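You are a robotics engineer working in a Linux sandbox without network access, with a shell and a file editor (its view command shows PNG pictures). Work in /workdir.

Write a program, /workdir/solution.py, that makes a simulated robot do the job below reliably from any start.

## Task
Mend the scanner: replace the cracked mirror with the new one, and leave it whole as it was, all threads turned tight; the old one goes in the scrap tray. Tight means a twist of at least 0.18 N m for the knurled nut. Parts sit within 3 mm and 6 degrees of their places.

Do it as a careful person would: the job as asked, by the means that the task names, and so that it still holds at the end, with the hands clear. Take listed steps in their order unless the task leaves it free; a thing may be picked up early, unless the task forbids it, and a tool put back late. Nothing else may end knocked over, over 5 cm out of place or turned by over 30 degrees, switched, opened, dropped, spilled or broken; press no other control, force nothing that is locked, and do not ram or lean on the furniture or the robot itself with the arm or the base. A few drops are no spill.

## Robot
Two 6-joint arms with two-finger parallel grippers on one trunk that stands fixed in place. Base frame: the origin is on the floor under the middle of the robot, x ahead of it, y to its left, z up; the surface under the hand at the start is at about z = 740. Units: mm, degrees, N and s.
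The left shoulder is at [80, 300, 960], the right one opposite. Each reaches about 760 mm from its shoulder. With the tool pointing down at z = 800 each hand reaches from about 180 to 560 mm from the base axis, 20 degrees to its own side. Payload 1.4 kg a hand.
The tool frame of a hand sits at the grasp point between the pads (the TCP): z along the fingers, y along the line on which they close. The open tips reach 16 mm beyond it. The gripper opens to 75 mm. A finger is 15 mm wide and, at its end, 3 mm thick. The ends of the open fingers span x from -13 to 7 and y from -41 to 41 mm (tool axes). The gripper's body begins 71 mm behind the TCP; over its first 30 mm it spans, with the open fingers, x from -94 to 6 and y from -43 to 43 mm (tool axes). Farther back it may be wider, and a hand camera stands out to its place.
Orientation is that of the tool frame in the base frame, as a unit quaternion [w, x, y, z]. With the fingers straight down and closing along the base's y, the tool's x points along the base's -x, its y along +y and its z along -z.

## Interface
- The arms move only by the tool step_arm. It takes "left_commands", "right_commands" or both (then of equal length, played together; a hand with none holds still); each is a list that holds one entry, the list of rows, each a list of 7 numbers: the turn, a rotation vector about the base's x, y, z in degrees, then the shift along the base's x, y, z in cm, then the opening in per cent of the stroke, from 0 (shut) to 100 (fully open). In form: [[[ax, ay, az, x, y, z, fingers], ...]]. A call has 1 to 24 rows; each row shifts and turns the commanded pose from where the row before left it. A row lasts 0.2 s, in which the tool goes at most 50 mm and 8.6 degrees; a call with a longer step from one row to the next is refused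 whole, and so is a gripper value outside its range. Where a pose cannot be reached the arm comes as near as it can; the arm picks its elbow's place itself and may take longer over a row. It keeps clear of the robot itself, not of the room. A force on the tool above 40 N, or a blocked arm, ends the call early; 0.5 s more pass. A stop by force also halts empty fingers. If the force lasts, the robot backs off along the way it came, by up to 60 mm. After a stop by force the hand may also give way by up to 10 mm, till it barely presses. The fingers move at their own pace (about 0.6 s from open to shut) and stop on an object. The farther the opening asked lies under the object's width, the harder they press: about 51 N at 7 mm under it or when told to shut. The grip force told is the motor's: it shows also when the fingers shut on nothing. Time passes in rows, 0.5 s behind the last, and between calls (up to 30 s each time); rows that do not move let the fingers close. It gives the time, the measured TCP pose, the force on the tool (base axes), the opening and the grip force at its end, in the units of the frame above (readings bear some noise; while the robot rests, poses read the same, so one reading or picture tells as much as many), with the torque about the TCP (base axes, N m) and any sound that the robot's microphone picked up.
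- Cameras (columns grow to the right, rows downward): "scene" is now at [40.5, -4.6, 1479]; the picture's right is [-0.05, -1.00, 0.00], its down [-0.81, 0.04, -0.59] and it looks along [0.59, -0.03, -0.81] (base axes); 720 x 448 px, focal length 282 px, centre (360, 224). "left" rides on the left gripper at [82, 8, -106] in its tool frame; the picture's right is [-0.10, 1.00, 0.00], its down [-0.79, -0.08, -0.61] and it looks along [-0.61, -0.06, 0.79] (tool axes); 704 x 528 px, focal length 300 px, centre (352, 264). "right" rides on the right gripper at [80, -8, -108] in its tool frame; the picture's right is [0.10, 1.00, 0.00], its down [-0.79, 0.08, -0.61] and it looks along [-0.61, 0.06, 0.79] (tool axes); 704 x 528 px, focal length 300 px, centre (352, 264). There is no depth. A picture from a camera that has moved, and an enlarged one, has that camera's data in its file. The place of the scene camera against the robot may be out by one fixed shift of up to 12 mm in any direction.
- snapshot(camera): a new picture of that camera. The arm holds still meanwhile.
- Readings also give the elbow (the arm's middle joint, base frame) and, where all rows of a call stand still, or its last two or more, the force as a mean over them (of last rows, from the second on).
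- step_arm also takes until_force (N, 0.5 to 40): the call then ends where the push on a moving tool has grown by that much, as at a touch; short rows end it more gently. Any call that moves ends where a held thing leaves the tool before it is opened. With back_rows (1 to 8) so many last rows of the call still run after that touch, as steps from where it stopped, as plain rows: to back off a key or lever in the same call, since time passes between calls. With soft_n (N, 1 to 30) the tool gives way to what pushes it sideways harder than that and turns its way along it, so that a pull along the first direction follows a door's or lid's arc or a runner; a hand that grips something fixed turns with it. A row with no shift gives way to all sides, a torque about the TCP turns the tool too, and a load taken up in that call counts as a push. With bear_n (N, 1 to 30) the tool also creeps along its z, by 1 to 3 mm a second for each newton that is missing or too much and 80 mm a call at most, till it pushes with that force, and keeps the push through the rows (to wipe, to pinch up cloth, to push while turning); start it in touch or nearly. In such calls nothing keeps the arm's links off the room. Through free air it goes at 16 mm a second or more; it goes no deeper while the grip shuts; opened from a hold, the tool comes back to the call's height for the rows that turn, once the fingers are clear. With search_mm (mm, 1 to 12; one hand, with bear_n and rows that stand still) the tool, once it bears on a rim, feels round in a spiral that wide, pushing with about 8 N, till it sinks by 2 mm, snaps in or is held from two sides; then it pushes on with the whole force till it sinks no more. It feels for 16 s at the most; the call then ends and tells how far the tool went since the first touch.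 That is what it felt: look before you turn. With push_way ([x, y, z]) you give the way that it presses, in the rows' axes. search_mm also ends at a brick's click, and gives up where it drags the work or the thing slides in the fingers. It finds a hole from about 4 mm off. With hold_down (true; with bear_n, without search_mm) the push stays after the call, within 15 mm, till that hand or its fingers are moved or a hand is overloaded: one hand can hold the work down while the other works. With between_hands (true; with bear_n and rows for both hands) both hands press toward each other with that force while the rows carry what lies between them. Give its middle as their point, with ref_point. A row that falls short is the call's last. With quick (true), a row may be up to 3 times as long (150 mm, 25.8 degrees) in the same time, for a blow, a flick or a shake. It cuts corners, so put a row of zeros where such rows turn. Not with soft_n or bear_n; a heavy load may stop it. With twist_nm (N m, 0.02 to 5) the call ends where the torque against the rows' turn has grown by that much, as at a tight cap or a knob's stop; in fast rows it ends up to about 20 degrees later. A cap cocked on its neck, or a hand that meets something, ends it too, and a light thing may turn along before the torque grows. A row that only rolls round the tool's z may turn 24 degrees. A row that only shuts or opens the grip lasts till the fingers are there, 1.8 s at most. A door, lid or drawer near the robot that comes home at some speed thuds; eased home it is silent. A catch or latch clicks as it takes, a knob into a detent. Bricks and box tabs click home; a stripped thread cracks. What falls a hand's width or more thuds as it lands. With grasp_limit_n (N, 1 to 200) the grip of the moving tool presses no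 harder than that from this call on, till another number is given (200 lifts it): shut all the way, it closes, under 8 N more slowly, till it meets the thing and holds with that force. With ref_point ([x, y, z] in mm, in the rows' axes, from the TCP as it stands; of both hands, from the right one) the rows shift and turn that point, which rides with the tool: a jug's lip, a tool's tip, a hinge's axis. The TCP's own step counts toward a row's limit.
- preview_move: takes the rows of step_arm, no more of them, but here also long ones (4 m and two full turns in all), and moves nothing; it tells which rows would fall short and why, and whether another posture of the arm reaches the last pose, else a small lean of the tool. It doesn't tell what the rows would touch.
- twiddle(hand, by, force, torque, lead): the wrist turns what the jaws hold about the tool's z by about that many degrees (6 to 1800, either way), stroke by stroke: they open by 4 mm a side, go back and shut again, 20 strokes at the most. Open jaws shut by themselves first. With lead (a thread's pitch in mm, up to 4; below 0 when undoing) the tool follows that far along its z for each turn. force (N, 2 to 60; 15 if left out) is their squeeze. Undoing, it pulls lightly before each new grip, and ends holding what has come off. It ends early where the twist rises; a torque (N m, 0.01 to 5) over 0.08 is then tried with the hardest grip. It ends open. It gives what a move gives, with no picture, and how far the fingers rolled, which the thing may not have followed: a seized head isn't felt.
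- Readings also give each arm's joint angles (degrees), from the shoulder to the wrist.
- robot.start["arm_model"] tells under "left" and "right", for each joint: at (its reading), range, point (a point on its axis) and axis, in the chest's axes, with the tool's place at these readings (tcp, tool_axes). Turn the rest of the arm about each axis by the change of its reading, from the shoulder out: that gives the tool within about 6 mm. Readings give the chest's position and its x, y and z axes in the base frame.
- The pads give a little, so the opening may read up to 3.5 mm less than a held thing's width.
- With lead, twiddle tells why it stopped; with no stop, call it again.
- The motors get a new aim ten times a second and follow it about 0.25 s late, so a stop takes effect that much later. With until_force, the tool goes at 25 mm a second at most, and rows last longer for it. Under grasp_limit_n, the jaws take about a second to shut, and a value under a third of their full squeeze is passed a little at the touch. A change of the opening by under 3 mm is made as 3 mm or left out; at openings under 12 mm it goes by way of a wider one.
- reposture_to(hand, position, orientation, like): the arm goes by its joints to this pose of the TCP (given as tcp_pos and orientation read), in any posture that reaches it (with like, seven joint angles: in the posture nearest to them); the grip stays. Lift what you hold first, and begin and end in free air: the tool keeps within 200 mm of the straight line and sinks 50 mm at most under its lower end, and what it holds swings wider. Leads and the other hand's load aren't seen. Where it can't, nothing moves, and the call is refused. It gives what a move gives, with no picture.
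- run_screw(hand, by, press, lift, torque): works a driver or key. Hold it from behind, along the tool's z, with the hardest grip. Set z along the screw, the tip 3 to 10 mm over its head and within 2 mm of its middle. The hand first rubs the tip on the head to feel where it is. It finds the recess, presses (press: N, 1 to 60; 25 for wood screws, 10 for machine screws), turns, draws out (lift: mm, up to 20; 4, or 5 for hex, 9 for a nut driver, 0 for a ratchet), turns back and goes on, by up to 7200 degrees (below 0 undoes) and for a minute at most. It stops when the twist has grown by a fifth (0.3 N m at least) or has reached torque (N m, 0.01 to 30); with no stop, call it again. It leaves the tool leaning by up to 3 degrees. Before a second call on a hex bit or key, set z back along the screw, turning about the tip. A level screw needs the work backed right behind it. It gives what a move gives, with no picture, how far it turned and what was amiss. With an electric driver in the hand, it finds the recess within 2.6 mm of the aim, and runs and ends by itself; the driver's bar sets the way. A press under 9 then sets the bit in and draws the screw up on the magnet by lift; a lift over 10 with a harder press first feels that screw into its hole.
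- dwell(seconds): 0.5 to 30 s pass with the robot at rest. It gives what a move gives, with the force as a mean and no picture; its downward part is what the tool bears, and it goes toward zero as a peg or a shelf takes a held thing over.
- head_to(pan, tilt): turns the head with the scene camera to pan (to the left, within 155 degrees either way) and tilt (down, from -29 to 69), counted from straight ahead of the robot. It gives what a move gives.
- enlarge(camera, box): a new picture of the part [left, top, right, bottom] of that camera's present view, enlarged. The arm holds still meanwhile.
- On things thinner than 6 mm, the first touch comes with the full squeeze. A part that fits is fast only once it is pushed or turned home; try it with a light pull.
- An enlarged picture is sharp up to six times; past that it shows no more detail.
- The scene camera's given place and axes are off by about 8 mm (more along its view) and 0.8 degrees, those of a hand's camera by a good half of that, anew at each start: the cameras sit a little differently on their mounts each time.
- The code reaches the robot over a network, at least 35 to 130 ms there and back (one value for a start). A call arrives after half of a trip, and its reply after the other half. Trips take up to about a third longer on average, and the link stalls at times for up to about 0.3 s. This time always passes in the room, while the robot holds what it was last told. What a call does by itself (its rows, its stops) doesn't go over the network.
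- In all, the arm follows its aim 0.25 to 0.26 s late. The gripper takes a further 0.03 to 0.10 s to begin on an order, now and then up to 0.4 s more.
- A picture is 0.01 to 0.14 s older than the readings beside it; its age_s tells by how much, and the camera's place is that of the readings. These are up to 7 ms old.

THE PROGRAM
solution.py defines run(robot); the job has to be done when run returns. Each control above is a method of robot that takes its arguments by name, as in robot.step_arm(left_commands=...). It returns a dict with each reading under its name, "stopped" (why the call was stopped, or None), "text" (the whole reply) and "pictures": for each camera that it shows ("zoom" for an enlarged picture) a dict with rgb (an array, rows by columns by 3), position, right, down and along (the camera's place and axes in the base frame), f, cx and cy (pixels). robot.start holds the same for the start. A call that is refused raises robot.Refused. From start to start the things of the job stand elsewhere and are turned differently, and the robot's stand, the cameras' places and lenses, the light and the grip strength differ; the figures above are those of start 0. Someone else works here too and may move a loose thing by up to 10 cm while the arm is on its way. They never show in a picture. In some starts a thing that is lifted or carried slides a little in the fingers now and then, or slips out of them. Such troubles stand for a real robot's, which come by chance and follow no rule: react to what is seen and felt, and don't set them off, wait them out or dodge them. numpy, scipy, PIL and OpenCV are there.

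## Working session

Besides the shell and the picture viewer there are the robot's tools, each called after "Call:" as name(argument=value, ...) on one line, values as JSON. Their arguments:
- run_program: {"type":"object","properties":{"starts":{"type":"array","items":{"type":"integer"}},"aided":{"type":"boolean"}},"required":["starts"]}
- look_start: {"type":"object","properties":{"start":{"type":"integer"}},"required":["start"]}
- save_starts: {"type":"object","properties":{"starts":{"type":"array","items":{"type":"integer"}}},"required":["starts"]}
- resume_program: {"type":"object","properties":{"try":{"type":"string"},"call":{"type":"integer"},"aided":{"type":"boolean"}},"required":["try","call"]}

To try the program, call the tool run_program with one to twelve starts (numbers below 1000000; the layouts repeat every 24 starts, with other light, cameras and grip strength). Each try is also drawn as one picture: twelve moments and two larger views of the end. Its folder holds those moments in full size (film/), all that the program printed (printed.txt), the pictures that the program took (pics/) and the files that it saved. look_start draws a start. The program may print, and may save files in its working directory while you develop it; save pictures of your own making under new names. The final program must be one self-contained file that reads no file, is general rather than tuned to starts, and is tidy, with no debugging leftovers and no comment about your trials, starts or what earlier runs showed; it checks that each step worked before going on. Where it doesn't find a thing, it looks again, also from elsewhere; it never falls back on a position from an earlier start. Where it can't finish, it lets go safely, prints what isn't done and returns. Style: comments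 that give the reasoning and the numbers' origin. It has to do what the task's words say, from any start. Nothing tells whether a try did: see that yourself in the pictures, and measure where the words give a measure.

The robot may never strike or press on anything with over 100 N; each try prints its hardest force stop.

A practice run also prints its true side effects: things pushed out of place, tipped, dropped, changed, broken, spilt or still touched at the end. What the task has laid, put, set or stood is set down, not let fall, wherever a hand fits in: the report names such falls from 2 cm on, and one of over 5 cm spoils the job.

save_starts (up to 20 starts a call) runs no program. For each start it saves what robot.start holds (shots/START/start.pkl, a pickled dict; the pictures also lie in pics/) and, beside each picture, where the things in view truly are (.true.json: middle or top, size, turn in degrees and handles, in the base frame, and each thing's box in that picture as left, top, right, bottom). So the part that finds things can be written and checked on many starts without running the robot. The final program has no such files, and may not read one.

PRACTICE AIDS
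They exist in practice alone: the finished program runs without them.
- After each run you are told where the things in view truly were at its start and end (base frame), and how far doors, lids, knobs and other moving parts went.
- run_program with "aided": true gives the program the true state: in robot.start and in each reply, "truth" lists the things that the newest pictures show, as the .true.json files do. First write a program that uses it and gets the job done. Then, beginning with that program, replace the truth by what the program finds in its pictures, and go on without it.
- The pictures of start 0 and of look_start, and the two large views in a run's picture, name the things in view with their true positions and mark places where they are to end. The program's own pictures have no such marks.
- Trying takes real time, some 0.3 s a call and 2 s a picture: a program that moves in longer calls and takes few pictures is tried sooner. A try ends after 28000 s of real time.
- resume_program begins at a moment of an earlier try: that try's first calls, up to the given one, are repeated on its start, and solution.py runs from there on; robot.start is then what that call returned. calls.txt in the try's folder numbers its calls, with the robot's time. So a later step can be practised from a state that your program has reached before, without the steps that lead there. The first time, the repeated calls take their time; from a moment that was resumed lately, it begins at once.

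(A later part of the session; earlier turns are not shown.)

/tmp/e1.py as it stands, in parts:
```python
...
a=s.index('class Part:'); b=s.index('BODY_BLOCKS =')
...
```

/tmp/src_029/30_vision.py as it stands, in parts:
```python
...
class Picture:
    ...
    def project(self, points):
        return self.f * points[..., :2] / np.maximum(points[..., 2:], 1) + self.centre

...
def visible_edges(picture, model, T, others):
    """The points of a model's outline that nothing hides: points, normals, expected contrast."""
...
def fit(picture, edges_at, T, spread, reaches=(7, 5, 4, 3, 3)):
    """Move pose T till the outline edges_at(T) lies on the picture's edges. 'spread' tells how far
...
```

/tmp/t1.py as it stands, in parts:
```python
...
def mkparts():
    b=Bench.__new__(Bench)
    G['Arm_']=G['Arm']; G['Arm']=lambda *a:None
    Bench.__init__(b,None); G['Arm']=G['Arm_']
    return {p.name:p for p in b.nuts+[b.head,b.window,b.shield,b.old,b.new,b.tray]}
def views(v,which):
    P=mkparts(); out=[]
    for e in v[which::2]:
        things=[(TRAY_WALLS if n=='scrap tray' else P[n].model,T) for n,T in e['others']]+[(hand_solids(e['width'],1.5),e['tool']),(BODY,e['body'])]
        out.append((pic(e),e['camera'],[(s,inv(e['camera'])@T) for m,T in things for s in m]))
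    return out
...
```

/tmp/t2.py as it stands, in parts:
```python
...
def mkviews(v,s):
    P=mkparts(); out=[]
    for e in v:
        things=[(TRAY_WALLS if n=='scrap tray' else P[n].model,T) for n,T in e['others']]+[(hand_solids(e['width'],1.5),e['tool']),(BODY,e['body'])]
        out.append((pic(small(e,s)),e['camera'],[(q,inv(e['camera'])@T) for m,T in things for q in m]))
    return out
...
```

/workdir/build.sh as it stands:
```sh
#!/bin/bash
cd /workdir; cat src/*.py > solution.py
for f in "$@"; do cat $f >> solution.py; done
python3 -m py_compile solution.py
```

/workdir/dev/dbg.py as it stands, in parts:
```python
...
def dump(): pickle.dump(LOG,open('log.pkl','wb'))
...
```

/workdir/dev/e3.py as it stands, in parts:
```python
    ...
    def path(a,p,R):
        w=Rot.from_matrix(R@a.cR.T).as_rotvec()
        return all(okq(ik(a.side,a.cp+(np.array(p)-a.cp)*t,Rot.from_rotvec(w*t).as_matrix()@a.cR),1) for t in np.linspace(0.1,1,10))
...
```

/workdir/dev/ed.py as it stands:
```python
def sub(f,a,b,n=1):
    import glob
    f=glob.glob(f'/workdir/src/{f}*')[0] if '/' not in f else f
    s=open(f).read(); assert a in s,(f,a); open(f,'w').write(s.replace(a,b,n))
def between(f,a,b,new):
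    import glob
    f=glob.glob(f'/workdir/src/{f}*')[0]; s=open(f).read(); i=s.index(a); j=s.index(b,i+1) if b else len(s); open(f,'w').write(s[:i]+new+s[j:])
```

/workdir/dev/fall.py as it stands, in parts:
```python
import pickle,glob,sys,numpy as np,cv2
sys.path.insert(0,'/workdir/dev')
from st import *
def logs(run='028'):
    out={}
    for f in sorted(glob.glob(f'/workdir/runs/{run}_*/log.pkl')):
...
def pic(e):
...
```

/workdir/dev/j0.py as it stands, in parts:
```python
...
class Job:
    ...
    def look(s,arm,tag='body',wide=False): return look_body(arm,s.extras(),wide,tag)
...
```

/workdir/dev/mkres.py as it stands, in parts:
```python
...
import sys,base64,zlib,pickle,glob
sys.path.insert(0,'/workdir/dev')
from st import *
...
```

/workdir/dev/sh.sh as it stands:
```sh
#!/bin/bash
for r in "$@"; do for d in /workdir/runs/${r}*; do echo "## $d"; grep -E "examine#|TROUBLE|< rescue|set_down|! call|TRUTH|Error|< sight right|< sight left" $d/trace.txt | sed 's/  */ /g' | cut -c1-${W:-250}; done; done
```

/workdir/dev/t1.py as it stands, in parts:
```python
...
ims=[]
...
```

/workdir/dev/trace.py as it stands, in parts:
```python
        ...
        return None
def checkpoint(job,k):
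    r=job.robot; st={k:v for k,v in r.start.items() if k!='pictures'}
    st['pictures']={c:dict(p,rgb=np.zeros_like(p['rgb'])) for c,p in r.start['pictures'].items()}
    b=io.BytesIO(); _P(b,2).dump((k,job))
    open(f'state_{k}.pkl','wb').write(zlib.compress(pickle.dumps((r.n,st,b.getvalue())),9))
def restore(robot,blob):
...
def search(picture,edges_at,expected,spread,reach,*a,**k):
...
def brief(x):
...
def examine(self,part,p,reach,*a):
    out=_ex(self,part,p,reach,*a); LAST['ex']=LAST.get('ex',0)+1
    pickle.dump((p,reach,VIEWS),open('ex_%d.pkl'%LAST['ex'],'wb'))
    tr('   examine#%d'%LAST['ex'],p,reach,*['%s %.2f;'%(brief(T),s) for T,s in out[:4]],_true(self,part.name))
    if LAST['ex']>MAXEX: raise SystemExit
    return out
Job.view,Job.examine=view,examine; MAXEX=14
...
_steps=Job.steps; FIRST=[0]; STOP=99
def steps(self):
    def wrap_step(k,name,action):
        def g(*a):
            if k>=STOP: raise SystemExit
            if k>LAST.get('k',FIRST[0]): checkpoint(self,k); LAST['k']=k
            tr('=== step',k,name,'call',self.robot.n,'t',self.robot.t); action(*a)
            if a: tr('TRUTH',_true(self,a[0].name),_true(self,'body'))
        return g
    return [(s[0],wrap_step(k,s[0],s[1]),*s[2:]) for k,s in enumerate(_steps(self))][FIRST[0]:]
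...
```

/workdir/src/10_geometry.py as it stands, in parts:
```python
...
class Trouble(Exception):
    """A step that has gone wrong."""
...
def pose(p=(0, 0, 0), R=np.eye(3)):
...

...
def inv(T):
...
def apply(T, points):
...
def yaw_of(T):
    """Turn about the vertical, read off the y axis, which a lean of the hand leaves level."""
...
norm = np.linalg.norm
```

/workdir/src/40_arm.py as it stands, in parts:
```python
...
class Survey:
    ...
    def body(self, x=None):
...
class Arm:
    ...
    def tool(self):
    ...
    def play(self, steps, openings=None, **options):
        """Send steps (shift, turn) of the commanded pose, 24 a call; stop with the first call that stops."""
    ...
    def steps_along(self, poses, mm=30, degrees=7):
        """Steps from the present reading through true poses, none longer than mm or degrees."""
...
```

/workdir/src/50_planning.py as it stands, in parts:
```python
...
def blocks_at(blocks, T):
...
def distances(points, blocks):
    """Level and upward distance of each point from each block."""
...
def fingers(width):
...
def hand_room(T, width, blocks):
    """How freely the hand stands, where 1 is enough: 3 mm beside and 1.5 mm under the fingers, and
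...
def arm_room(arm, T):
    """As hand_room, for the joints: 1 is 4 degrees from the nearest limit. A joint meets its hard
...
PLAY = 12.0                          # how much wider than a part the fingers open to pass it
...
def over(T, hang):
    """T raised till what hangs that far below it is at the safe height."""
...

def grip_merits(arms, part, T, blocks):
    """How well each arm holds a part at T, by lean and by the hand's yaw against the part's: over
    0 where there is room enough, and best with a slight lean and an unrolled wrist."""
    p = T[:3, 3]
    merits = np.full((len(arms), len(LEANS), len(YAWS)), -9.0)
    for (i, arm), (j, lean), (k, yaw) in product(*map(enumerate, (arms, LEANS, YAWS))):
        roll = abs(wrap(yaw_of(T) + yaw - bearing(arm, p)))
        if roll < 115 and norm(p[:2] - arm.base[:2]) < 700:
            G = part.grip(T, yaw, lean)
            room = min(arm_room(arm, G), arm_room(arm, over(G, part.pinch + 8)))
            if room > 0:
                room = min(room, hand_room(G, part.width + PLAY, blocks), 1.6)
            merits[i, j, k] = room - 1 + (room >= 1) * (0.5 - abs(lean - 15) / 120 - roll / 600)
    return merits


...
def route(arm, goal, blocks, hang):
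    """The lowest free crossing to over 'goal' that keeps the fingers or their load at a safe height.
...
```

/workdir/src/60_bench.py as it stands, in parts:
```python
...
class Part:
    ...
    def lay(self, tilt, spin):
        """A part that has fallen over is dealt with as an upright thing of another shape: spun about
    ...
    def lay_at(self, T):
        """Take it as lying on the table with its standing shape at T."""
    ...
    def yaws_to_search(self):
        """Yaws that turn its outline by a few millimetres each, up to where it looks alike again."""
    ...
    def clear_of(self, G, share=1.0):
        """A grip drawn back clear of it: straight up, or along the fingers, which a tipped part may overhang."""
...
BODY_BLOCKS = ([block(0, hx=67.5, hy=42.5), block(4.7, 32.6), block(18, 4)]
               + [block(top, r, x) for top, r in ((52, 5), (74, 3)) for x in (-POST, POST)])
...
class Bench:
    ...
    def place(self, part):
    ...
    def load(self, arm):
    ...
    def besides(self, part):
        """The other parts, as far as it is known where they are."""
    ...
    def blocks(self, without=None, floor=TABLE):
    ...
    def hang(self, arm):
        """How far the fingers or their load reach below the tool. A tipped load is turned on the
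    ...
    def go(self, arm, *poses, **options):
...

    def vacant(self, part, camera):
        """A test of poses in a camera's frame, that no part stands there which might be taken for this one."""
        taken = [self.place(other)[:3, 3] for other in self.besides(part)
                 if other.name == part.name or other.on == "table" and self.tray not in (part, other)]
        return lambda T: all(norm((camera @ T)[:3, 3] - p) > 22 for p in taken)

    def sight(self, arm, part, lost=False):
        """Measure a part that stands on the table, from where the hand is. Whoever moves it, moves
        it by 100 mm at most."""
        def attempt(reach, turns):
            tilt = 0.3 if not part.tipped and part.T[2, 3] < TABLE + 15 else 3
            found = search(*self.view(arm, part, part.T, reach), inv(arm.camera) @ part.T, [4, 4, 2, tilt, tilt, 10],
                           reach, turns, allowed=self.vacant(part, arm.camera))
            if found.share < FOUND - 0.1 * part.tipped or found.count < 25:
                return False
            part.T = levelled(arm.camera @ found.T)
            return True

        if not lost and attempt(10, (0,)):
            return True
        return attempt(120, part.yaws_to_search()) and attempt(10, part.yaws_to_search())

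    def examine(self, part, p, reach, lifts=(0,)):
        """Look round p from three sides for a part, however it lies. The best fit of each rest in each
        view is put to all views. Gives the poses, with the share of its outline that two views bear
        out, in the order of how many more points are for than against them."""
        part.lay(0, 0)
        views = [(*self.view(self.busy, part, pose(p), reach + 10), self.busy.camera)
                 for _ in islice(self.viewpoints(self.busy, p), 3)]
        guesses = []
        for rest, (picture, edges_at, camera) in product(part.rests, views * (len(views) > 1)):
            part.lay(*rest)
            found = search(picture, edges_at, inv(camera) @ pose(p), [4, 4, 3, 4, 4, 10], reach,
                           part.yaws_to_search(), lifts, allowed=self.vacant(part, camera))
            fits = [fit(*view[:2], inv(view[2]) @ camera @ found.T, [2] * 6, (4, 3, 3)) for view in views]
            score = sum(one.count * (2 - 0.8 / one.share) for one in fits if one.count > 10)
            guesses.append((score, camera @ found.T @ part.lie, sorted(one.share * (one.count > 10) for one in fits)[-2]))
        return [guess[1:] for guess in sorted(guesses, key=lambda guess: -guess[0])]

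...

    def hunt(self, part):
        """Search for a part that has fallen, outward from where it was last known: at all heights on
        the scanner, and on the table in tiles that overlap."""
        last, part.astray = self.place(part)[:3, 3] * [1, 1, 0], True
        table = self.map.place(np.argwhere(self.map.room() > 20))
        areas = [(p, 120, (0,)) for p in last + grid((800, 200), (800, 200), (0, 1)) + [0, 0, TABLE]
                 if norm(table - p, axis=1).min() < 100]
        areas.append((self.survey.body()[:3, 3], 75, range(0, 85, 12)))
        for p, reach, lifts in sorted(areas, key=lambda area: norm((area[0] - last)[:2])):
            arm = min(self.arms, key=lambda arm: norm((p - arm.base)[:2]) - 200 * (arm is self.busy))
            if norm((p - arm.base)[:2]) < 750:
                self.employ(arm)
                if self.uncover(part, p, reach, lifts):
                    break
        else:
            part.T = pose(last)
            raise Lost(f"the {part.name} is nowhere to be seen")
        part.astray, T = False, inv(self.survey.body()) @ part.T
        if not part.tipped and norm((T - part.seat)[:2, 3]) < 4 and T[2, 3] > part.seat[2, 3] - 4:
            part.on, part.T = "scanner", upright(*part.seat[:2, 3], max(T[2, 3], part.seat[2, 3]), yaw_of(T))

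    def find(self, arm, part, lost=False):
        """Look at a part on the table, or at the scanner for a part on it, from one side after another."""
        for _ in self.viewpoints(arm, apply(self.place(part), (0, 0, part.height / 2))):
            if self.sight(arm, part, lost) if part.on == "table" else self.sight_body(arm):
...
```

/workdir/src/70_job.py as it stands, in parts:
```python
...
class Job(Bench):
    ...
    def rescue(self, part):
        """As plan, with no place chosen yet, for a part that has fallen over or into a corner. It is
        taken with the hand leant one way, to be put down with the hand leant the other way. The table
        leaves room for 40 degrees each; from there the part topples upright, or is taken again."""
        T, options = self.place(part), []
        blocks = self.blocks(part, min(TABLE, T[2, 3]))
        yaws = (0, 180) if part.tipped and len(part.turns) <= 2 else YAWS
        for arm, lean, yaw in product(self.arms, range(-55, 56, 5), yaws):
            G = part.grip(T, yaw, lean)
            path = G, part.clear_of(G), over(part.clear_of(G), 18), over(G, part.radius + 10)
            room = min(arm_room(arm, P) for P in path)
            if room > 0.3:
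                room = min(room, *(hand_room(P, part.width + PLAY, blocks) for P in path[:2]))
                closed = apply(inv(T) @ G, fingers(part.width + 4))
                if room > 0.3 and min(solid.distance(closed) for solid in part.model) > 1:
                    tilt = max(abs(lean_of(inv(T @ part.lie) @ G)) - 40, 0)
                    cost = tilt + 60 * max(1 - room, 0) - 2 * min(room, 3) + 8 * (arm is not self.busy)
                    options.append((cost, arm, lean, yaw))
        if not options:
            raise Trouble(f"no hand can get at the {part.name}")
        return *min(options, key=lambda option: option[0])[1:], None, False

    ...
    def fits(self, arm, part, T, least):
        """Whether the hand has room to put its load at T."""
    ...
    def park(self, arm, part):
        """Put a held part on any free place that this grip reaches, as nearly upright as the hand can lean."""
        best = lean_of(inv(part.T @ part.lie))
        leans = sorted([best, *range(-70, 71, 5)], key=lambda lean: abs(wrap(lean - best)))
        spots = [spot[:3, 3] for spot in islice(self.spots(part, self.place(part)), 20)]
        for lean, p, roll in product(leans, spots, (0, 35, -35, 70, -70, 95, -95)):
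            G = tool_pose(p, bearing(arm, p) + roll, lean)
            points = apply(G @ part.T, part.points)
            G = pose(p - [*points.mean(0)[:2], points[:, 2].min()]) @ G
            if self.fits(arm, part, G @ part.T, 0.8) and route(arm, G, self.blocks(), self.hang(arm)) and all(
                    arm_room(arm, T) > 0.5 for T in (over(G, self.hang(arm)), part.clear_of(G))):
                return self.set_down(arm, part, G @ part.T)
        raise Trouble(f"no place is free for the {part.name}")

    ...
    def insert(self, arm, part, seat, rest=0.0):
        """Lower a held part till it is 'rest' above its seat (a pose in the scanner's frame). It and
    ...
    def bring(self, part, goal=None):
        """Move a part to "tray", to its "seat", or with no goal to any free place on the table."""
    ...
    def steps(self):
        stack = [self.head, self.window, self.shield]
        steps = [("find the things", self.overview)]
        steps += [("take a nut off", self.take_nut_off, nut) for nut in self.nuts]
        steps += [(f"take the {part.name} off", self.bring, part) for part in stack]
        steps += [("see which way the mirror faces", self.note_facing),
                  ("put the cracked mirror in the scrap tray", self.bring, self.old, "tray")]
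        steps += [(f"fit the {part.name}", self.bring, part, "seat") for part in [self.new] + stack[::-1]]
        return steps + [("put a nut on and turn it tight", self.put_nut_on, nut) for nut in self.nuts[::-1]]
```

Call:
resume_program(try="028_start74", call=120, aided=true)

```text
start 74: the program ran to its end; ended at 686 s after 168 calls; force stops 0; side effects: none; picture: runs/034_start74/film.png
truly, at the start (base frame, mm): scanner body middle [450.0, -145.0, 800.0], turned -102.0 degrees; mirror middle [603.0, -217.0, 764.0], turned 120.0 degrees; light shield middle [450.0, -145.0, 795.0], turned -102.0 degrees; scanner window middle [450.0, -145.0, 812.0], turned -102.0 degrees; laser head middle [450.0, -145.0, 854.0], turned -102.0 degrees; knurled nut middle [461.0, -94.0, 854.0], turned -102.0 degrees; knurled nut middle [439.0, -196.0, 854.0], turned -102.0 degrees; cracked mirror middle [450.0, -145.0, 810.0], turned -102.0 degrees; scan scrap top [499.0, 52.0, 744.0], turned -57.0 degrees; scrap tray middle [499.0, 52.0, 755.0], turned -57.0 degrees
truly, at the end (base frame, mm): scanner body middle [450.0, -145.0, 800.0], turned -102.0 degrees; mirror middle [603.0, -217.0, 764.0], turned 120.0 degrees; light shield middle [450.0, -145.0, 795.0], turned -102.0 degrees; scanner window middle [450.0, -145.0, 812.0], turned -102.0 degrees; laser head middle [450.0, -145.0, 854.0], turned -102.0 degrees; knurled nut middle [379.0, 15.0, 747.0], turned -122.0 degrees; knurled nut middle [439.0, -195.0, 854.0], turned -102.0 degrees; cracked mirror middle [450.0, -145.0, 810.0], turned -102.0 degrees; scan scrap top [499.0, 52.0, 744.0], turned -57.0 degrees; scrap tray middle [499.0, 52.0, 755.0], turned -57.0 degrees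; leaflet middle [796.0, -51.0, 873.0], turned -85.0 degrees
stopped at step 2
calls 288 t 686.3
```

Call:
resume_program(try="028_start78", call=141, aided=true)

```text
start 78: the program ran to its end; ended at 704 s after 163 calls; force stops 0; side effects: none; picture: runs/035_start78/film.png
truly, at the start (base frame, mm): scanner body middle [463.0, -395.0, 800.0], turned -168.0 degrees; mirror middle [430.0, -524.0, 764.0], turned 160.0 degrees; light shield middle [463.0, -395.0, 795.0], turned -168.0 degrees; scanner window middle [463.0, -395.0, 812.0], turned -168.0 degrees; laser head middle [463.0, -395.0, 854.0], turned -168.0 degrees; knurled nut middle [514.0, -385.0, 854.0], turned -168.0 degrees; knurled nut middle [413.0, -406.0, 854.0], turned -168.0 degrees; cracked mirror middle [463.0, -395.0, 810.0], turned -168.0 degrees; scan scrap top [429.0, -161.0, 744.0], turned -65.0 degrees; scrap tray middle [429.0, -161.0, 755.0], turned -65.0 degrees; leaflet middle [682.0, -245.0, 873.0], turned -90.0 degrees
truly, at the end (base frame, mm): scanner body middle [464.0, -395.0, 800.0], turned -168.0 degrees; mirror middle [430.0, -524.0, 764.0], turned 160.0 degrees; light shield middle [464.0, -395.0, 795.0], turned -168.0 degrees; scanner window middle [464.0, -395.0, 812.0], turned -168.0 degrees; laser head middle [464.0, -395.0, 854.0], turned -168.0 degrees; knurled nut middle [328.0, -408.0, 747.0], turned -82.0 degrees; knurled nut middle [413.0, -406.0, 854.0], turned -168.0 degrees; cracked mirror middle [464.0, -395.0, 810.0], turned -168.0 degrees; scan scrap top [428.0, -161.0, 744.0], turned -66.0 degrees; scrap tray middle [428.0, -161.0, 755.0], turned -66.0 degrees; leaflet middle [682.0, -245.0, 873.0], turned -90.0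 degrees
While trying to take a nut off: the right hand was stopped: out of reach.
While trying to take a nut off: the right hand was stopped: out of reach.
stopped at step 2
calls 304 t 703.8
```

```bash
cd /workdir; W=200 dev/sh.sh 033 034 035
```

```text
## /workdir/runs/033_start79
 examine#1 [ 480.4 -142. 740. ] 120 [440.0 -233.3 765.6 y17.0 t121.1] 0.85; [442.1 -231.5 769.3 y9.8 t122.1] 0.83; [441.9 -232.4 768.6 y10.3 t121.6] 0.83; [441.4 -233.6 768.8 y9.0 t121.6] 0.83; [([444
 examine#2 [ 432. -213.4 736.1] 15 [443.6 -233.5 767.2 y11.5 t123.4] 0.88; [442.4 -233.9 768.5 y10.2 t122.2] 0.87; [441.3 -233.9 768.9 y9.7 t122.0] 0.87; [442.6 -234.3 767.1 y21.9 t122.2] 0.70; [([444
!!! TROUBLE no hand can get at the laser head
< sight right laser head False = True [433.4 -214.6 738.2 y116.1 t0.0][([444.0, -217.0, 761.0], 22.0, 122)]
!!! TROUBLE no hand can get at the laser head
< sight right laser head False = True [433.0 -215.0 739.0 y116.1 t0.0][([444.0, -217.0, 761.0], 22.0, 122)]
!!! TROUBLE no hand can get at the laser head
< sight right laser head False = True [432.7 -214.2 738.8 y116.2 t0.0][([444.0, -217.0, 761.0], 22.0, 122)]
!!! TROUBLE no hand can get at the laser head
< sight right laser head False = True [432.6 -214.2 738.9 y116.2 t0.0][([444.0, -217.0, 761.0], 22.0, 122)]
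!!! TROUBLE no hand can get at the laser head
< sight right laser head False = True [432.7 -213.7 738.8 y116.3 t0.0][([444.0, -217.0, 761.0], 22.0, 122)]
 < rescue laser head = (right -20 0 None False) 
 < sight right laser head = True [431.3 -211.5 738.6 y116.3 t0.0][([444.0, -217.0, 761.0], 22.0, 122)]
 > set_down right laser head [385.2 -365.5 774.8 y20.8 t75.9] call 411 t 810.8
 examine#3 [ 393.7 -366.7 740. ] 120 [360.3 -378.2 740.2 y114.8 t0.3] 0.88; [359.4 -379.6 739.9 y114.5 t0.8] 0.88; [359.8 -377.3 741.3 y114.7 t0.1] 0.88; [344.5 -388.1 769.6 y-76.1 t120.0] 0.31; [([36
 examine#4 [ 360.3 -378.2 740.2] 15 [359.3 -378.0 741.4 y114.7 t0.1] 0.96; [359.3 -379.6 740.4 y114.5 t0.5] 0.95; [358.9 -379.9 740.1 y114.5 t0.8] 0.95; [352.4 -382.7 763.3 y118.3 t171.1] 0.61; [([369
TRUTH [([369.0, -372.0, 756.0], -65.0, 0)] [([488.0, -70.0, 800.0], -22.0, 0)]
## /workdir/runs/034_start74
 examine#1 [411.6 -87.9 740. ] 120 [405.8 -75.9 752.8 y-4.0 t90.0] 0.51; [434.4 33.8 745.5 y27.4 t36.4] 0.52; [468.1 -13.8 744.6 y61.5 t35.9] 0.00; [430.4 40.2 755.0 y-0.1 t175.7] 0.45; [([429.0, -89.
 examine#2 [415.6 -76.6 739.7] 15 [421.5 -78.7 754.4 y0.7 t179.7] 0.00; [419.6 -78.5 739.8 y1.3 t1.1] 0.00; [423.5 -78.7 743.9 y176.6 t35.6] 0.00; [421.0 -74.8 740.4 y-4.3 t2.8] 0.00; [([429.0, -89.0,
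 examine#3 [439.4 36.6 741.3] 15 [431.0 41.2 754.4 y35.3 t90.6] 0.52; [430.8 42.5 754.4 y34.0 t91.6] 0.52; [451.5 47.4 741.5 y0.3 t1.2] 0.00; [453.3 50.7 741.1 y0.5 t1.9] 0.00; [([429.0, -89.0, 793.0]
 examine#4 [ 438. -139.8 786. ] 75 [415.4 -83.8 800.1 y-0.6 t179.2] 0.85; [415.1 -83.9 800.7 y-3.0 t178.8] 0.86; [413.3 -86.0 784.6 y2.5 t0.4] 0.71; [414.0 -84.5 783.1 y-3.0 t2.4] 0.74; [([429.0, -89.
 examine#5 [415.2 -83.9 785.2] 15 [416.0 -83.3 801.6 y-1.7 t177.9] 0.86; [416.4 -83.1 798.9 y0.3 t178.1] 0.78; [415.3 -83.0 800.7 y-0.8 t178.0] 0.77; [414.8 -82.8 783.7 y-0.4 t2.4] 0.62; [([429.0, -89
< sight right nut False = True [415.7 -84.5 786.7 y-8.9 t0.0][([429.0, -89.0, 793.0], 126.0, 180), ([439.0, -195.0, 854.0], -102.0, 0)]
 < rescue nut = (right -55 150 None False) 
 < sight right nut = True [413.4 -82.9 787.7 y-8.2 t0.0][([429.0, -89.0, 793.0], 126.0, 180), ([439.0, -195.0, 854.0], -102.0, 0)]
 > set_down right nut [347.4 -82.6 754.9 y-115.0 t101.9] call 184 t 428.7
 examine#6 [352.2 -74.5 740. ] 120 [432.1 41.4 754.1 y24.7 t91.6] 0.72; [430.9 43.3 753.0 y37.8 t91.3] 0.74; [428.4 40.1 755.9 y0.5 t178.9] 0.60; [423.7 45.5 744.6 y37.6 t40.2] 0.59; [([364.0, -87.0, 
 examine#7 [441. 45.5 740.6] 15 [432.5 41.1 754.3 y34.1 t91.6] 0.51; [432.7 41.1 754.4 y33.7 t91.7] 0.50; [455.8 39.0 740.6 y0.1 t0.8] 0.00; [430.7 43.0 756.1 y-1.3 t178.1] 0.00; [([364.0, -87.0, 753.
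 examine#8 [351.3 -80.1 739.7] 15 [348.3 -89.9 752.8 y72.8 t88.1] 0.67; [349.1 -89.5 752.9 y73.1 t88.3] 0.67; [354.2 -74.8 743.9 y-118.7 t37.4] 0.45; [352.4 -69.0 753.2 y-105.4 t92.9] 0.36; [([364.0, 
 < rescue nut = (left 30 180 None False) 
< sight left nut False = True [359.9 -85.4 739.0 y71.7 t0.0][([364.0, -87.0, 753.0], -18.0, 90), ([439.0, -195.0, 854.0], -102.0, 0)]
 < rescue nut = (left 30 180 None False) 
 < sight left nut = True [359.6 -85.1 738.9 y72.0 t0.0][([364.0, -87.0, 753.0], -18.0, 90), ([439.0, -195.0, 854.0], -102.0, 0)]
 > set_down left nut [384.7 24.1 746.8 y43.2 t68.7] call 258 t 604.1
 examine#9 [385.4 25. 740. ] 120 [372.9 17.7 737.7 y-1.7 t1.3] 0.88; [370.7 15.6 739.5 y0.5 t2.2] 0.85; [373.0 18.2 738.9 y0.2 t1.3] 0.85; [371.4 15.6 756.2 y0.6 t177.1] 0.55; [([379.0, 15.0, 747.0], 
 examine#10 [372.9 17.7 737.7] 15 [372.1 15.6 736.8 y2.4 t1.7] 0.82; [373.0 17.4 737.0 y2.4 t1.7] 0.75; [372.5 15.1 737.4 y1.1 t2.5] 0.72; [373.3 14.2 754.2 y3.8 t177.8] 0.48; [([379.0, 15.0, 747.0], 
TRUTH [([379.0, 15.0, 747.0], -122.0, 0), ([439.0, -195.0, 854.0], -102.0, 0)] [([450.0, -145.0, 800.0], -102.0, 0)]
## /workdir/runs/035_start78
 examine#1 [ 515.1 -373.2 740. ] 120 [444.1 -245.7 740.2 y2.1 t0.3] 0.42; [445.5 -239.3 753.3 y-101.6 t90.2] 0.42; [499.4 -356.7 753.7 y100.4 t92.7] 0.00; [598.8 -458.6 753.7 y75.1 t95.4] 0.41; [([443
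 examine#2 [ 444.1 -245.7 740.2] 15 [444.7 -238.4 753.8 y-0.9 t178.5] 0.71; [443.1 -237.9 755.8 y2.1 t177.1] 0.72; [444.8 -239.2 743.4 y143.8 t31.7] 0.00; [442.3 -243.1 741.0 y2.9 t0.5] 0.26; [([443.0
< sight right nut False = True [444.7 -239.7 738.6 y0.3 t0.0][([443.0, -243.0, 747.0], 106.0, 180), ([413.0, -406.0, 854.0], -168.0, 0)]
 < rescue nut = (right -10 290 None False) 
 < sight right nut = True [443.8 -238.6 738.2 y5.3 t0.0][([443.0, -243.0, 747.0], 106.0, 180), ([413.0, -406.0, 854.0], -168.0, 0)]
 > set_down right nut [456.4 -284.8 750.5 y60.2 t53.8] call 179 t 383.3
 examine#3 [ 470.3 -285. 740. ] 120 [473.2 -283.7 755.1 y-0.2 t178.7] 0.90; [473.8 -285.3 754.0 y-0.0 t179.0] 0.89; [473.6 -286.0 754.4 y-0.1 t179.4] 0.88; [472.2 -287.5 738.6 y1.7 t1.9] 0.76; [([472.
 examine#4 [ 473.3 -284.1 740.2] 15 [473.7 -286.0 753.6 y1.7 t178.1] 0.72; [473.8 -286.8 755.0 y2.5 t177.6] 0.70; [472.7 -286.3 736.4 y0.8 t2.2] 0.65; [472.9 -286.9 737.9 y-3.9 t3.0] 0.65; [([472.0, -
 < rescue nut = (right 45 0 None False) 
 < sight right nut = True [474.2 -285.8 739.2 y-0.8 t0.0][([472.0, -289.0, 747.0], 168.0, 180), ([413.0, -406.0, 854.0], -168.0, 0)]
 > set_down right nut [330.2 -397.1 753.0 y-91.2 t85.3] call 222 t 497.8
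 ! call 234 t 524.1 | right hand out of reach, approached as far as the arm can: row 9 (row 9: joint 4 at its end (1 is at the shoulder); short by 8.0 mm and 0.0 degrees)
!!! TROUBLE the right hand was stopped: out of reach
 ! call 238 t 528.1 | right hand out of reach, approached as far as the arm can: row 1 (row 1: joint 4 at its end (1 is at the shoulder); short by 6.0 mm and 0.0 degrees)
!!! TROUBLE the right hand was stopped: out of reach
 examine#5 [ 330.4 -392.4 740. ] 120 [316.9 -396.6 743.9 y-0.9 t38.9] 0.49; [440.7 -369.2 753.9 y102.9 t92.8] 0.61; [455.1 -340.1 744.7 y-80.4 t37.8] 0.00; [316.9 -397.8 744.0 y-1.7 t37.6] 0.50; [([32
 examine#6 [ 323. -396.7 739.4] 15 [330.5 -408.1 751.8 y87.5 t90.8] 0.66; [329.9 -407.9 751.3 y88.1 t90.8] 0.63; [329.7 -408.7 751.8 y88.9 t88.9] 0.54; [327.6 -399.4 737.7 y-0.7 t6.3] 0.40; [([328.0, 
< sight right nut False = True [331.2 -398.7 737.6 y87.7 t0.0][([328.0, -403.0, 754.0], -2.0, 90), ([413.0, -406.0, 854.0], -168.0, 0)]
 < rescue nut = (right 45 180 None False) 
 < sight right nut = True [328.2 -398.1 739.5 y87.8 t0.0][([328.0, -403.0, 754.0], -2.0, 90), ([413.0, -406.0, 854.0], -168.0, 0)]
 > set_down right nut [330.3 -391.6 749.4 y88.7 t85.3] call 274 t 620.7
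 examine#7 [ 329.8 -388.7 740. ] 120 [329.7 -405.9 738.3 y0.9 t1.6] 0.89; [329.9 -405.1 739.0 y1.4 t0.7] 0.91; [330.0 -406.9 738.5 y0.2 t0.7] 0.89; [329.2 -407.2 756.3 y1.8 t175.1] 0.44; [([328.0, -40
 examine#8 [ 329.7 -405.9 738.3] 15 [330.9 -406.6 737.8 y3.0 t0.9] 0.71; [329.9 -406.1 738.1 y-2.3 t1.8] 0.68; [330.7 -406.3 737.7 y-7.5 t1.9] 0.66; [330.7 -406.7 753.9 y-0.1 t170.3] 0.43; [([328.0, -
TRUTH [([328.0, -408.0, 747.0], -82.0, 0), ([413.0, -406.0, 854.0], -168.0, 0)] [([464.0, -395.0, 800.0], -168.0, 0)]
```

```bash
cd /workdir && cat > /tmp/t3.py <<'E'
import sys; sys.path.insert(0,'/tmp')
from t2 import *
def show(f):
    p,r,v=pickle.load(open(f,'rb')); part=mkparts()[v[0]['name']]; V=mkviews(v,1); best=(-999,)
    for rest in part.rests:
        part.lay(*rest)
        for picture,camera,others in V:
            f_=search(picture,lambda T:visible_edges(picture,part.model,T,others),inv(camera)@pose(p),[4,4,3,4,4,10],15,part.yaws_to_search()); T=camera@f_.T
            fs=[fit(pp,lambda T:visible_edges(pp,part.model,T,o),inv(c)@T,[2]*6,(4,3,3)) for pp,c,o in V]
            sc=sum(x.count*(2-.8/x.share) for x in fs if x.count>10)
            if sc>best[0]: best=(sc,rest,fs)
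    part.lay(*best[1]); ims=[]; print(f[-22:],round(best[0]),best[1],[(x.count,float(round(x.share,2))) for x in best[2]])
    for (pp,c,o),x in zip(V,best[2]):
        im=cv2.resize(pp.raw[...,::-1],None,fx=2,fy=2); pts,n,cc=visible_edges(pp,part.model,x.T,o); m=(pp.project(x.T[:3,3])*2).astype(int).clip(200,[1208,856])
        for u in pp.project(pts): cv2.circle(im,tuple((u*2+.5).astype(int)),2,(0,255,0),-1)
        ims.append(im[m[1]-200:m[1]+200,m[0]-200:m[0]+200])
    return np.hstack(ims+[ims[0]*0]*(3-len(ims)))
cv2.imwrite('/tmp/a.png',np.vstack([show('/workdir/runs/'+f) for f in sys.argv[1:]]))
E
python3 /tmp/t3.py 034_start74/ex_7.pkl 034_start74/ex_8.pkl 035_start78/ex_6.pkl
```

```text
s/034_start74/ex_7.pkl 13 (90, 0) [(32, 0.54), (16, 0.26), (30, 0.51)]
s/034_start74/ex_8.pkl 136 (90, 0) [(56, 0.64), (65, 0.71), (46, 0.67)]
s/035_start78/ex_6.pkl 112 (90, 0) [(57, 0.66), (45, 0.54), (57, 0.66)]
```

View /tmp/a.png

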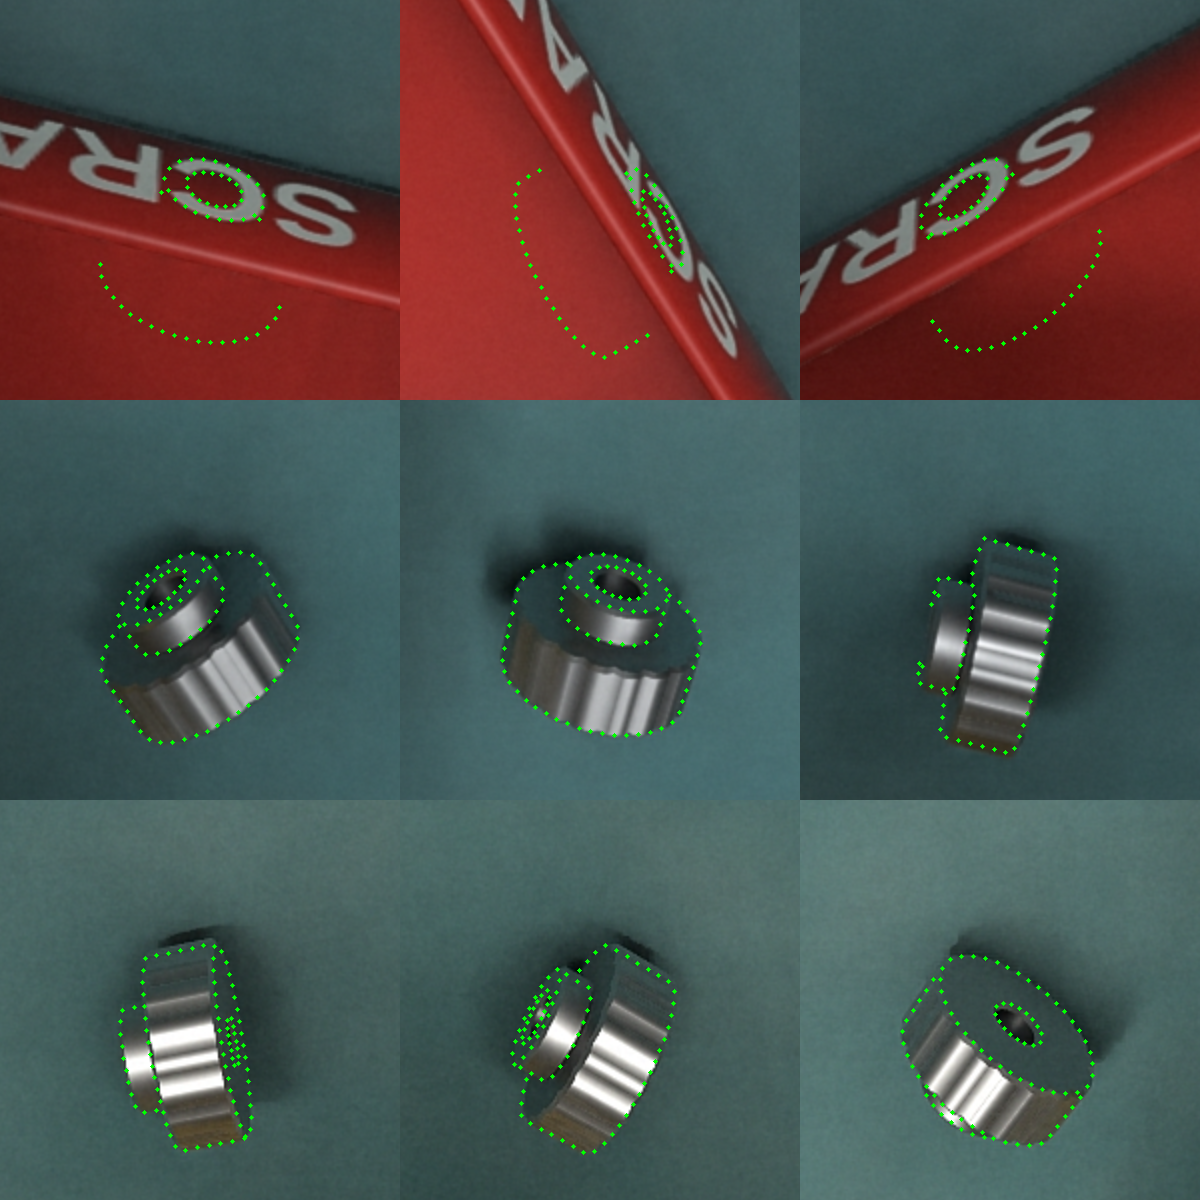

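```bash
cd /workdir && cat > /tmp/e5.py <<'E'
import sys; sys.path.insert(0,'/workdir/dev')
from ed import *
between('60','    def vacant(self','    def sight(self','''    def vacant(self, part, camera):
        """A test of poses in a camera's frame: not where a part stands that might be taken for this
        one, and not in the side of the scanner or the tray, whose lettering might be."""
        taken = [self.place(other)[:3, 3] for other in self.besides(part)
                 if other.name == part.name or other.on == "table" and self.tray not in (part, other)]
        walls = np.vstack([blocks_at(BODY_BLOCKS[:1], self.survey.body())]
                          + [blocks_at(other.blocks, other.T) for other in self.besides(part) if other is self.tray])

        def test(T):
            p = (camera @ T)[None, :3, 3]
            inside = (distances(p, walls)[0] < 0.4 * part.width) & (walls[:, 2] > p[0, 2] + 15)
            return not inside.any() and all(norm(p - q) > 22 for q in taken)

        return test

''')
between('60','        view is put to all views. Gives','        part.lay(0, 0)','''        view is put to all views. Gives, the best first: a score of the points for and against, the
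        share of the outline that two views bear out, and the pose of the part's standing shape."""
''')
between('60','            guesses.append((score','    def hunt(','''            share = sorted(one.share * (one.count > 10) for one in fits)[-2]
            guesses.append((score, share, camera @ found.T @ part.lie))
        return sorted(guesses, key=lambda guess: -guess[0])

    def uncover(self, part, p, reach, lifts):
        """From afar a small part shows where it is but not how it lies, so each likely place gets a
        close look. There true guesses score over 90, false ones under 20."""
        visited = []
        for _, share, T in self.examine(part, p, reach, lifts):
            part.lay_at(T)
            if share > 0.35 and len(visited) < 2 and all(norm(part.T[:3, 3] - q) > 20 for q in visited):
                visited.append(part.T[:3, 3])
                for score, share, T in self.examine(part, visited[-1], 15)[:1]:
                    if score > 50 and share > 0.5:
                        part.lay_at(T)
                        return True
        return False

''')
sub('60','''max(T[2, 3], part.seat[2, 3]), yaw_of(T))
''','''max(T[2, 3], part.seat[2, 3]), yaw_of(T))
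        for other in self.besides(part):   # it may have pushed its neighbours
            if other.on == part.on == "table" and norm((other.T - part.T)[:2, 3]) < other.radius + part.radius + 20:
                self.find(self.busy, other)
''')
sub('70','''            path = G, part.clear_of(G), over(part.clear_of(G), 18), over(G, part.radius + 10)
            room = min(arm_room(arm, P) for P in path)
            if room > 0.3:
                room = min(room, *(hand_room(P, part.width + PLAY, blocks) for P in path[:2]))
                closed = apply(inv(T) @ G, fingers(part.width + 4))
                if room > 0.3 and min''','''            room = way_room(arm, part, G)
            if room > 0.3:
                room = min(room, *(hand_room(P, part.width + PLAY, blocks) for P in (G, part.clear_of(G))))
                closed = apply(inv(T) @ G, fingers(part.width + 4))
                if room > 0.1 and min''')
sub('70','''            if self.fits(arm, part, G @ part.T, 0.8) and route(arm, G, self.blocks(), self.hang(arm)) and all(
                    arm_room(arm, T) > 0.5 for T in (over(G, self.hang(arm)), part.clear_of(G))):
''','''            if (self.fits(arm, part, G @ part.T, 0.8) and way_room(arm, part, G) > 0.8
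                    and route(arm, G, self.blocks(), self.hang(arm))):
''')
sub('50','''def grip_merits(''','''def way_room(arm, part, G):
    """The joints' least room at a grip and on the ways to it, with and without the part."""
    return min(arm_room(arm, T) for T in (G, over(G, part.radius + 10), part.clear_of(G), over(part.clear_of(G), 33)))


def grip_merits(''')
f='/workdir/dev/trace.py'
sub(f,"['%s %.2f;'%(brief(T),s) for T,s in out[:4]]","['%s %d %.2f;'%(brief(T),c,s) for c,s,T in out[:2]]")
E
python3 /tmp/e5.py && ./build.sh dev/trace.py dev/res.py
```

```text
(no output)
```

Call:
resume_program(try="028_start77", call=463, aided=true)

```text
start 77: the program ran to its end; ended at 1031 s after 65 calls; force stops 0; side effects: none; picture: runs/036_start77/film.png
truly, at the start (base frame, mm): scanner body middle [487.0, 31.0, 800.0], turned -178.0 degrees; mirror middle [520.0, -178.0, 764.0], turned 131.0 degrees; light shield middle [487.0, 31.0, 795.0], turned -178.0 degrees; scanner window middle [487.0, 31.0, 812.0], turned -178.0 degrees; laser head middle [487.0, 31.0, 854.0], turned -178.0 degrees; knurled nut middle [539.0, 32.0, 854.0], turned -178.0 degrees; knurled nut middle [435.0, 29.0, 854.0], turned -178.0 degrees; cracked mirror middle [487.0, 31.0, 810.0], turned -178.0 degrees; scan scrap top [606.0, 251.0, 744.0], turned -64.0 degrees; scrap tray middle [606.0, 251.0, 755.0], turned -64.0 degrees
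truly, at the end (base frame, mm): scanner body middle [488.0, 31.0, 800.0], turned -177.0 degrees; mirror middle [520.0, -178.0, 764.0], turned 131.0 degrees; light shield middle [488.0, 31.0, 795.0], turned -177.0 degrees; scanner window middle [385.0, 245.0, 766.0], turned -4.0 degrees; laser head middle [476.0, 120.0, 756.0], turned 173.0 degrees; knurled nut middle [429.0, 130.0, 747.0], turned 61.0 degrees; knurled nut middle [356.0, 29.0, 747.0], turned 48.0 degrees; cracked mirror middle [488.0, 30.0, 810.0], turned -178.0 degrees; scan scrap top [606.0, 251.0, 744.0], turned -64.0 degrees; scrap tray middle [606.0, 251.0, 755.0], turned -64.0 degrees
stopped at step 5
calls 528 t 1030.9
```

Call:
resume_program(try="028_start72", call=301, aided=true)

```text
start 72: the program ran to its end; ended at 755 s after 73 calls; force stops 0; side effects: none; picture: runs/037_start72/film.png
truly, at the start (base frame, mm): scanner body middle [504.0, -289.0, 800.0], turned -83.0 degrees; mirror middle [650.0, -280.0, 764.0], turned 129.0 degrees; light shield middle [504.0, -289.0, 795.0], turned -83.0 degrees; scanner window middle [504.0, -289.0, 812.0], turned -83.0 degrees; laser head middle [504.0, -289.0, 854.0], turned -83.0 degrees; knurled nut middle [498.0, -238.0, 854.0], turned -83.0 degrees; knurled nut middle [511.0, -341.0, 854.0], turned -83.0 degrees; cracked mirror middle [504.0, -289.0, 810.0], turned -83.0 degrees; scan scrap top [562.0, -98.0, 744.0], turned -106.0 degrees; scrap tray middle [562.0, -98.0, 755.0], turned -106.0 degrees
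truly, at the end (base frame, mm): scanner body middle [504.0, -289.0, 800.0], turned -83.0 degrees; laser head middle [411.0, -36.0, 756.0], turned -40.0 degrees; knurled nut middle [440.0, -173.0, 747.0], turned 104.0 degrees; scan scrap top [562.0, -98.0, 744.0], turned -106.0 degrees; scrap tray middle [562.0, -98.0, 755.0], turned -106.0 degrees; leaflet middle [835.0, -186.0, 873.0], turned -92.0 degrees
stopped at step 4
calls 374 t 754.9
```

Call:
resume_program(try="028_start76", call=317, aided=true)

```text
start 76: the program ran to its end; ended at 734 s after 71 calls; force stops 0; side effects: none; picture: runs/038_start76/film.png
truly, at the start (base frame, mm): scanner body middle [461.0, -65.0, 800.0], turned -95.0 degrees; mirror middle [575.0, -60.0, 764.0], turned -149.0 degrees; light shield middle [461.0, -65.0, 795.0], turned -95.0 degrees; scanner window middle [461.0, -65.0, 812.0], turned -95.0 degrees; laser head middle [461.0, -65.0, 854.0], turned -95.0 degrees; knurled nut middle [465.0, -14.0, 854.0], turned -95.0 degrees; knurled nut middle [456.0, -117.0, 854.0], turned -95.0 degrees; cracked mirror middle [461.0, -65.0, 810.0], turned -95.0 degrees; scan scrap top [552.0, 259.0, 744.0], turned -91.0 degrees; scrap tray middle [552.0, 259.0, 755.0], turned -91.0 degrees
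truly, at the end (base frame, mm): scanner body middle [462.0, -65.0, 800.0], turned -93.0 degrees; mirror middle [575.0, -60.0, 764.0], turned -149.0 degrees; light shield middle [461.0, -66.0, 795.0], turned -93.0 degrees; scanner window middle [461.0, -66.0, 812.0], turned -93.0 degrees; laser head middle [376.0, -319.0, 756.0], turned -43.0 degrees; knurled nut middle [257.0, 31.0, 747.0], turned -118.0 degrees; knurled nut middle [445.0, -209.0, 747.0], turned -106.0 degrees; cracked mirror middle [462.0, -65.0, 810.0], turned -93.0 degrees; scan scrap top [552.0, 259.0, 744.0], turned -91.0 degrees; leaflet middle [761.0, -140.0, 873.0], turned -80.0 degrees
stopped at step 4
calls 388 t 733.6
```

```bash
cd /workdir; W=200 dev/sh.sh 036 037 038
```

```text
## /workdir/runs/036_start77
 examine#1 [488.2 92.8 740. ] 120 [431.7 187.0 768.0 y115.6 t89.8] 112 0.89; [432.9 187.3 765.6 y115.6 t91.3] 110 0.89; [([401.0, 206.0, 768.0], -155.0, 90)]
 examine#2 [420.5 210.5 740. ] 15 [432.9 187.3 766.5 y115.8 t89.6] 324 0.75; [435.2 188.0 763.8 y116.4 t88.5] 234 0.79; [([401.0, 206.0, 768.0], -155.0, 90)]
 < rescue window = (left 50 180 None False) 
 < sight left window = True [423.5 209.5 738.8 y115.8 t0.0][([401.0, 206.0, 768.0], -155.0, 90)]
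 > set_down left window [403.8 226.9 767.4 y-92.4 t89.6] call 496 t 953.1
 examine#3 [404.1 221. 740. ] 120 [404.4 250.3 738.4 y-3.5 t0.6] 198 0.80; [409.2 249.9 737.7 y2.5 t3.6] 181 0.74; [([385.0, 245.0, 766.0], -4.0, 180)]
 examine#4 [404.4 250.3 738.4] 15 [405.8 250.0 738.2 y-2.5 t0.3] 507 0.86; [404.9 250.1 738.4 y-1.3 t0.6] 505 0.88; [([385.0, 245.0, 766.0], -4.0, 180)]
TRUTH [([385.0, 245.0, 766.0], -4.0, 180)] [([488.0, 31.0, 800.0], -177.0, 0)]
## /workdir/runs/037_start72
 examine#1 [ 492.4 -223.7 740. ] 120 [594.2 -330.8 769.9 y-72.7 t122.1] 23 0.00; [535.0 -158.4 772.7 y-175.6 t126.7] 13 0.36; [([501.0, -279.0, 876.0], -81.0, 0)]
 examine#2 [ 529.7 -177.7 741.7] 15 [513.6 -187.3 774.5 y99.8 t178.5] -11 0.00; [509.6 -187.5 772.2 y-82.6 t123.8] -70 0.13; [([501.0, -279.0, 876.0], -81.0, 0)]
 examine#3 [577.1 -97. 741.3] 15 [600.1 -102.9 770.6 y57.3 t121.9] -82 0.28; [597.7 -110.2 771.1 y92.9 t122.9] -99 0.34; [([501.0, -279.0, 876.0], -81.0, 0)]
 examine#4 [ 499.3 -283.3 786. ] 75 [497.1 -272.0 860.0 y99.2 t0.3] 338 0.92; [497.2 -273.0 859.5 y99.3 t0.6] 338 0.92; [([501.0, -279.0, 876.0], -81.0, 0)]
 examine#5 [ 497.1 -272. 860. ] 15 [496.6 -274.0 861.1 y98.8 t0.5] 525 0.93; [496.9 -271.9 861.0 y99.2 t0.3] 522 0.93; [([501.0, -279.0, 876.0], -81.0, 0)]
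 < sight right laser head = True [497.1 -273.6 860.6 y98.9 t0.0][([501.0, -279.0, 876.0], -81.0, 0)]
> set_down right laser head [405.0 -30.0 740.0 y140.0 t0.0] False call 362 t 738.0
 < sight right laser head = True [403.4 -28.5 742.7 y139.9 t0.0][([411.0, -36.0, 756.0], -40.0, 0)]
TRUTH [([411.0, -36.0, 756.0], -40.0, 0)] [([504.0, -289.0, 800.0], -83.0, 0)]
## /workdir/runs/038_start76
 examine#1 [ 402.5 -257.5 740. ] 120 [399.6 -250.8 747.9 y80.2 t13.1] 284 0.91; [399.8 -250.0 747.5 y80.1 t13.5] 279 0.91; [([411.0, -253.0, 764.0], -98.0, 16)]
 examine#2 [ 394. -252. 741.] 15 [399.5 -249.2 749.2 y80.0 t15.5] 524 0.90; [399.7 -251.2 749.2 y79.9 t15.5] 516 0.90; [([411.0, -253.0, 764.0], -98.0, 16)]
 < sight right nut False = False [437.0 -194.2 738.0 y-16.1 t0.0][([257.0, 31.0, 747.0], -118.0, 180), ([444.0, -209.0, 748.0], -106.0, 0)]
 < sight right nut False = True [429.7 -205.2 736.6 y-16.1 t0.0][([257.0, 31.0, 747.0], -118.0, 180), ([444.0, -209.0, 748.0], -106.0, 0)]
 < rescue laser head = (right 5 180 None False) 
 < sight right laser head = True [392.7 -251.5 739.8 y-168.2 t0.0][([411.0, -253.0, 764.0], -98.0, 16)]
 > set_down right laser head [356.8 -323.0 734.3 y-112.4 t15.5] call 358 t 655.9
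 examine#3 [ 356.1 -324.4 740. ] 120 [359.6 -318.5 740.0 y136.7 t1.1] 304 0.88; [359.5 -318.6 739.1 y136.5 t1.3] 304 0.88; [([376.0, -319.0, 756.0], -43.0, 0)]
 examine#4 [ 359.6 -318.5 740. ] 15 [359.3 -318.3 740.7 y136.6 t0.8] 610 0.97; [359.1 -317.7 740.0 y136.8 t1.0] 610 0.97; [([376.0, -319.0, 756.0], -43.0, 0)]
TRUTH [([376.0, -319.0, 756.0], -43.0, 0)] [([462.0, -65.0, 800.0], -93.0, 0)]
```

```bash
cd /workdir && cat > /tmp/e6.py <<'E'
import sys; sys.path.insert(0,'/workdir/dev')
from ed import *
sub('70','''    def steps(self):''','''    def scrap(self):
        """If the mirror has slipped into the tray where no hand gets at it again, it may stay there."""
        try:
            self.bring(self.old, "tray")
        except Trouble:
            inside = abs((inv(self.tray.T) @ self.place(self.old))[:3, 3]) < (62, 52, 10)
            if self.old.astray or self.old.on != "table" or not inside.all():
                raise

    def steps(self):''')
sub('70','self.bring, self.old, "tray")]','self.scrap)]')
E
python3 /tmp/e6.py; cat > dev/drop3.py <<'E'

# dev harness: open the fingers somewhere in the crossing of two of the twelve carries
RNG=np.random.default_rng(); WHICH=set(RNG.choice([0,1,2,3,4,5,6,7,8,9,10,11],2,replace=False)); CARRY=[-1,False]; MAXEX=26
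_lift=Job.lift; _travel=Job.travel
def lift(self,*a):
    _lift(self,*a); CARRY[0]+=1; CARRY[1]=CARRY[0] in WHICH
def travel(self,arm,goal):
    part=self.load(arm)
    if part is None or not CARRY[1] or part.tipped: return _travel(self,arm,goal)
    CARRY[1]=False; poses=route(arm,goal,self.blocks(),self.hang(arm))
    if poses[0][2,3]-arm.tool[2,3]>5: self.go(arm,poses[0],mm=20)
    steps=arm.steps_along(poses[1:]+[over(goal,self.hang(arm))],35,8); n=min(len(steps),22); r=int(RNG.integers(1,max(2,n)))
    steps=(steps+[np.zeros(6)]*2)[:r+2]
    arm.play(steps,[arm.opening]*r+[part.width+6]*2)
    at=inv(self.survey.body())@self.place(part); self.robot.dwell(seconds=1)
    LAST['d']=LAST.get('d',0)+1; checkpoint(self,LAST.get('k',0),'drop%d'%LAST['d'])
    raise Trouble(f'TEST DROP of the {part.name} at {at[:2,3].round()}')
Job.lift,Job.travel=lift,travel
E
python3 - <<'E'
import sys; sys.path.insert(0,'/workdir/dev')
from ed import *
f='/workdir/dev/trace.py'
sub(f,"def checkpoint(job,k):","def checkpoint(job,k,tag=None):")
sub(f,"open(f'state_{k}.pkl','wb')","open(f'state_{tag or k}.pkl','wb')")
sub(f,"    if LAST['ex']>MAXEX: raise SystemExit\n","    if LAST['ex']>MAXEX: print('too many looks'); raise SystemExit\n")
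sub(f,"    pickle.dump((p,reach,VIEWS)","    if reach<20: pickle.dump((p,reach,VIEWS)")
E
./build.sh dev/trace.py dev/drop3.py; df -h . | tail -1; du -sh runs
```

```text
/dev/vda        252G  5.7G   76G   7% /
4.2G	runs
```

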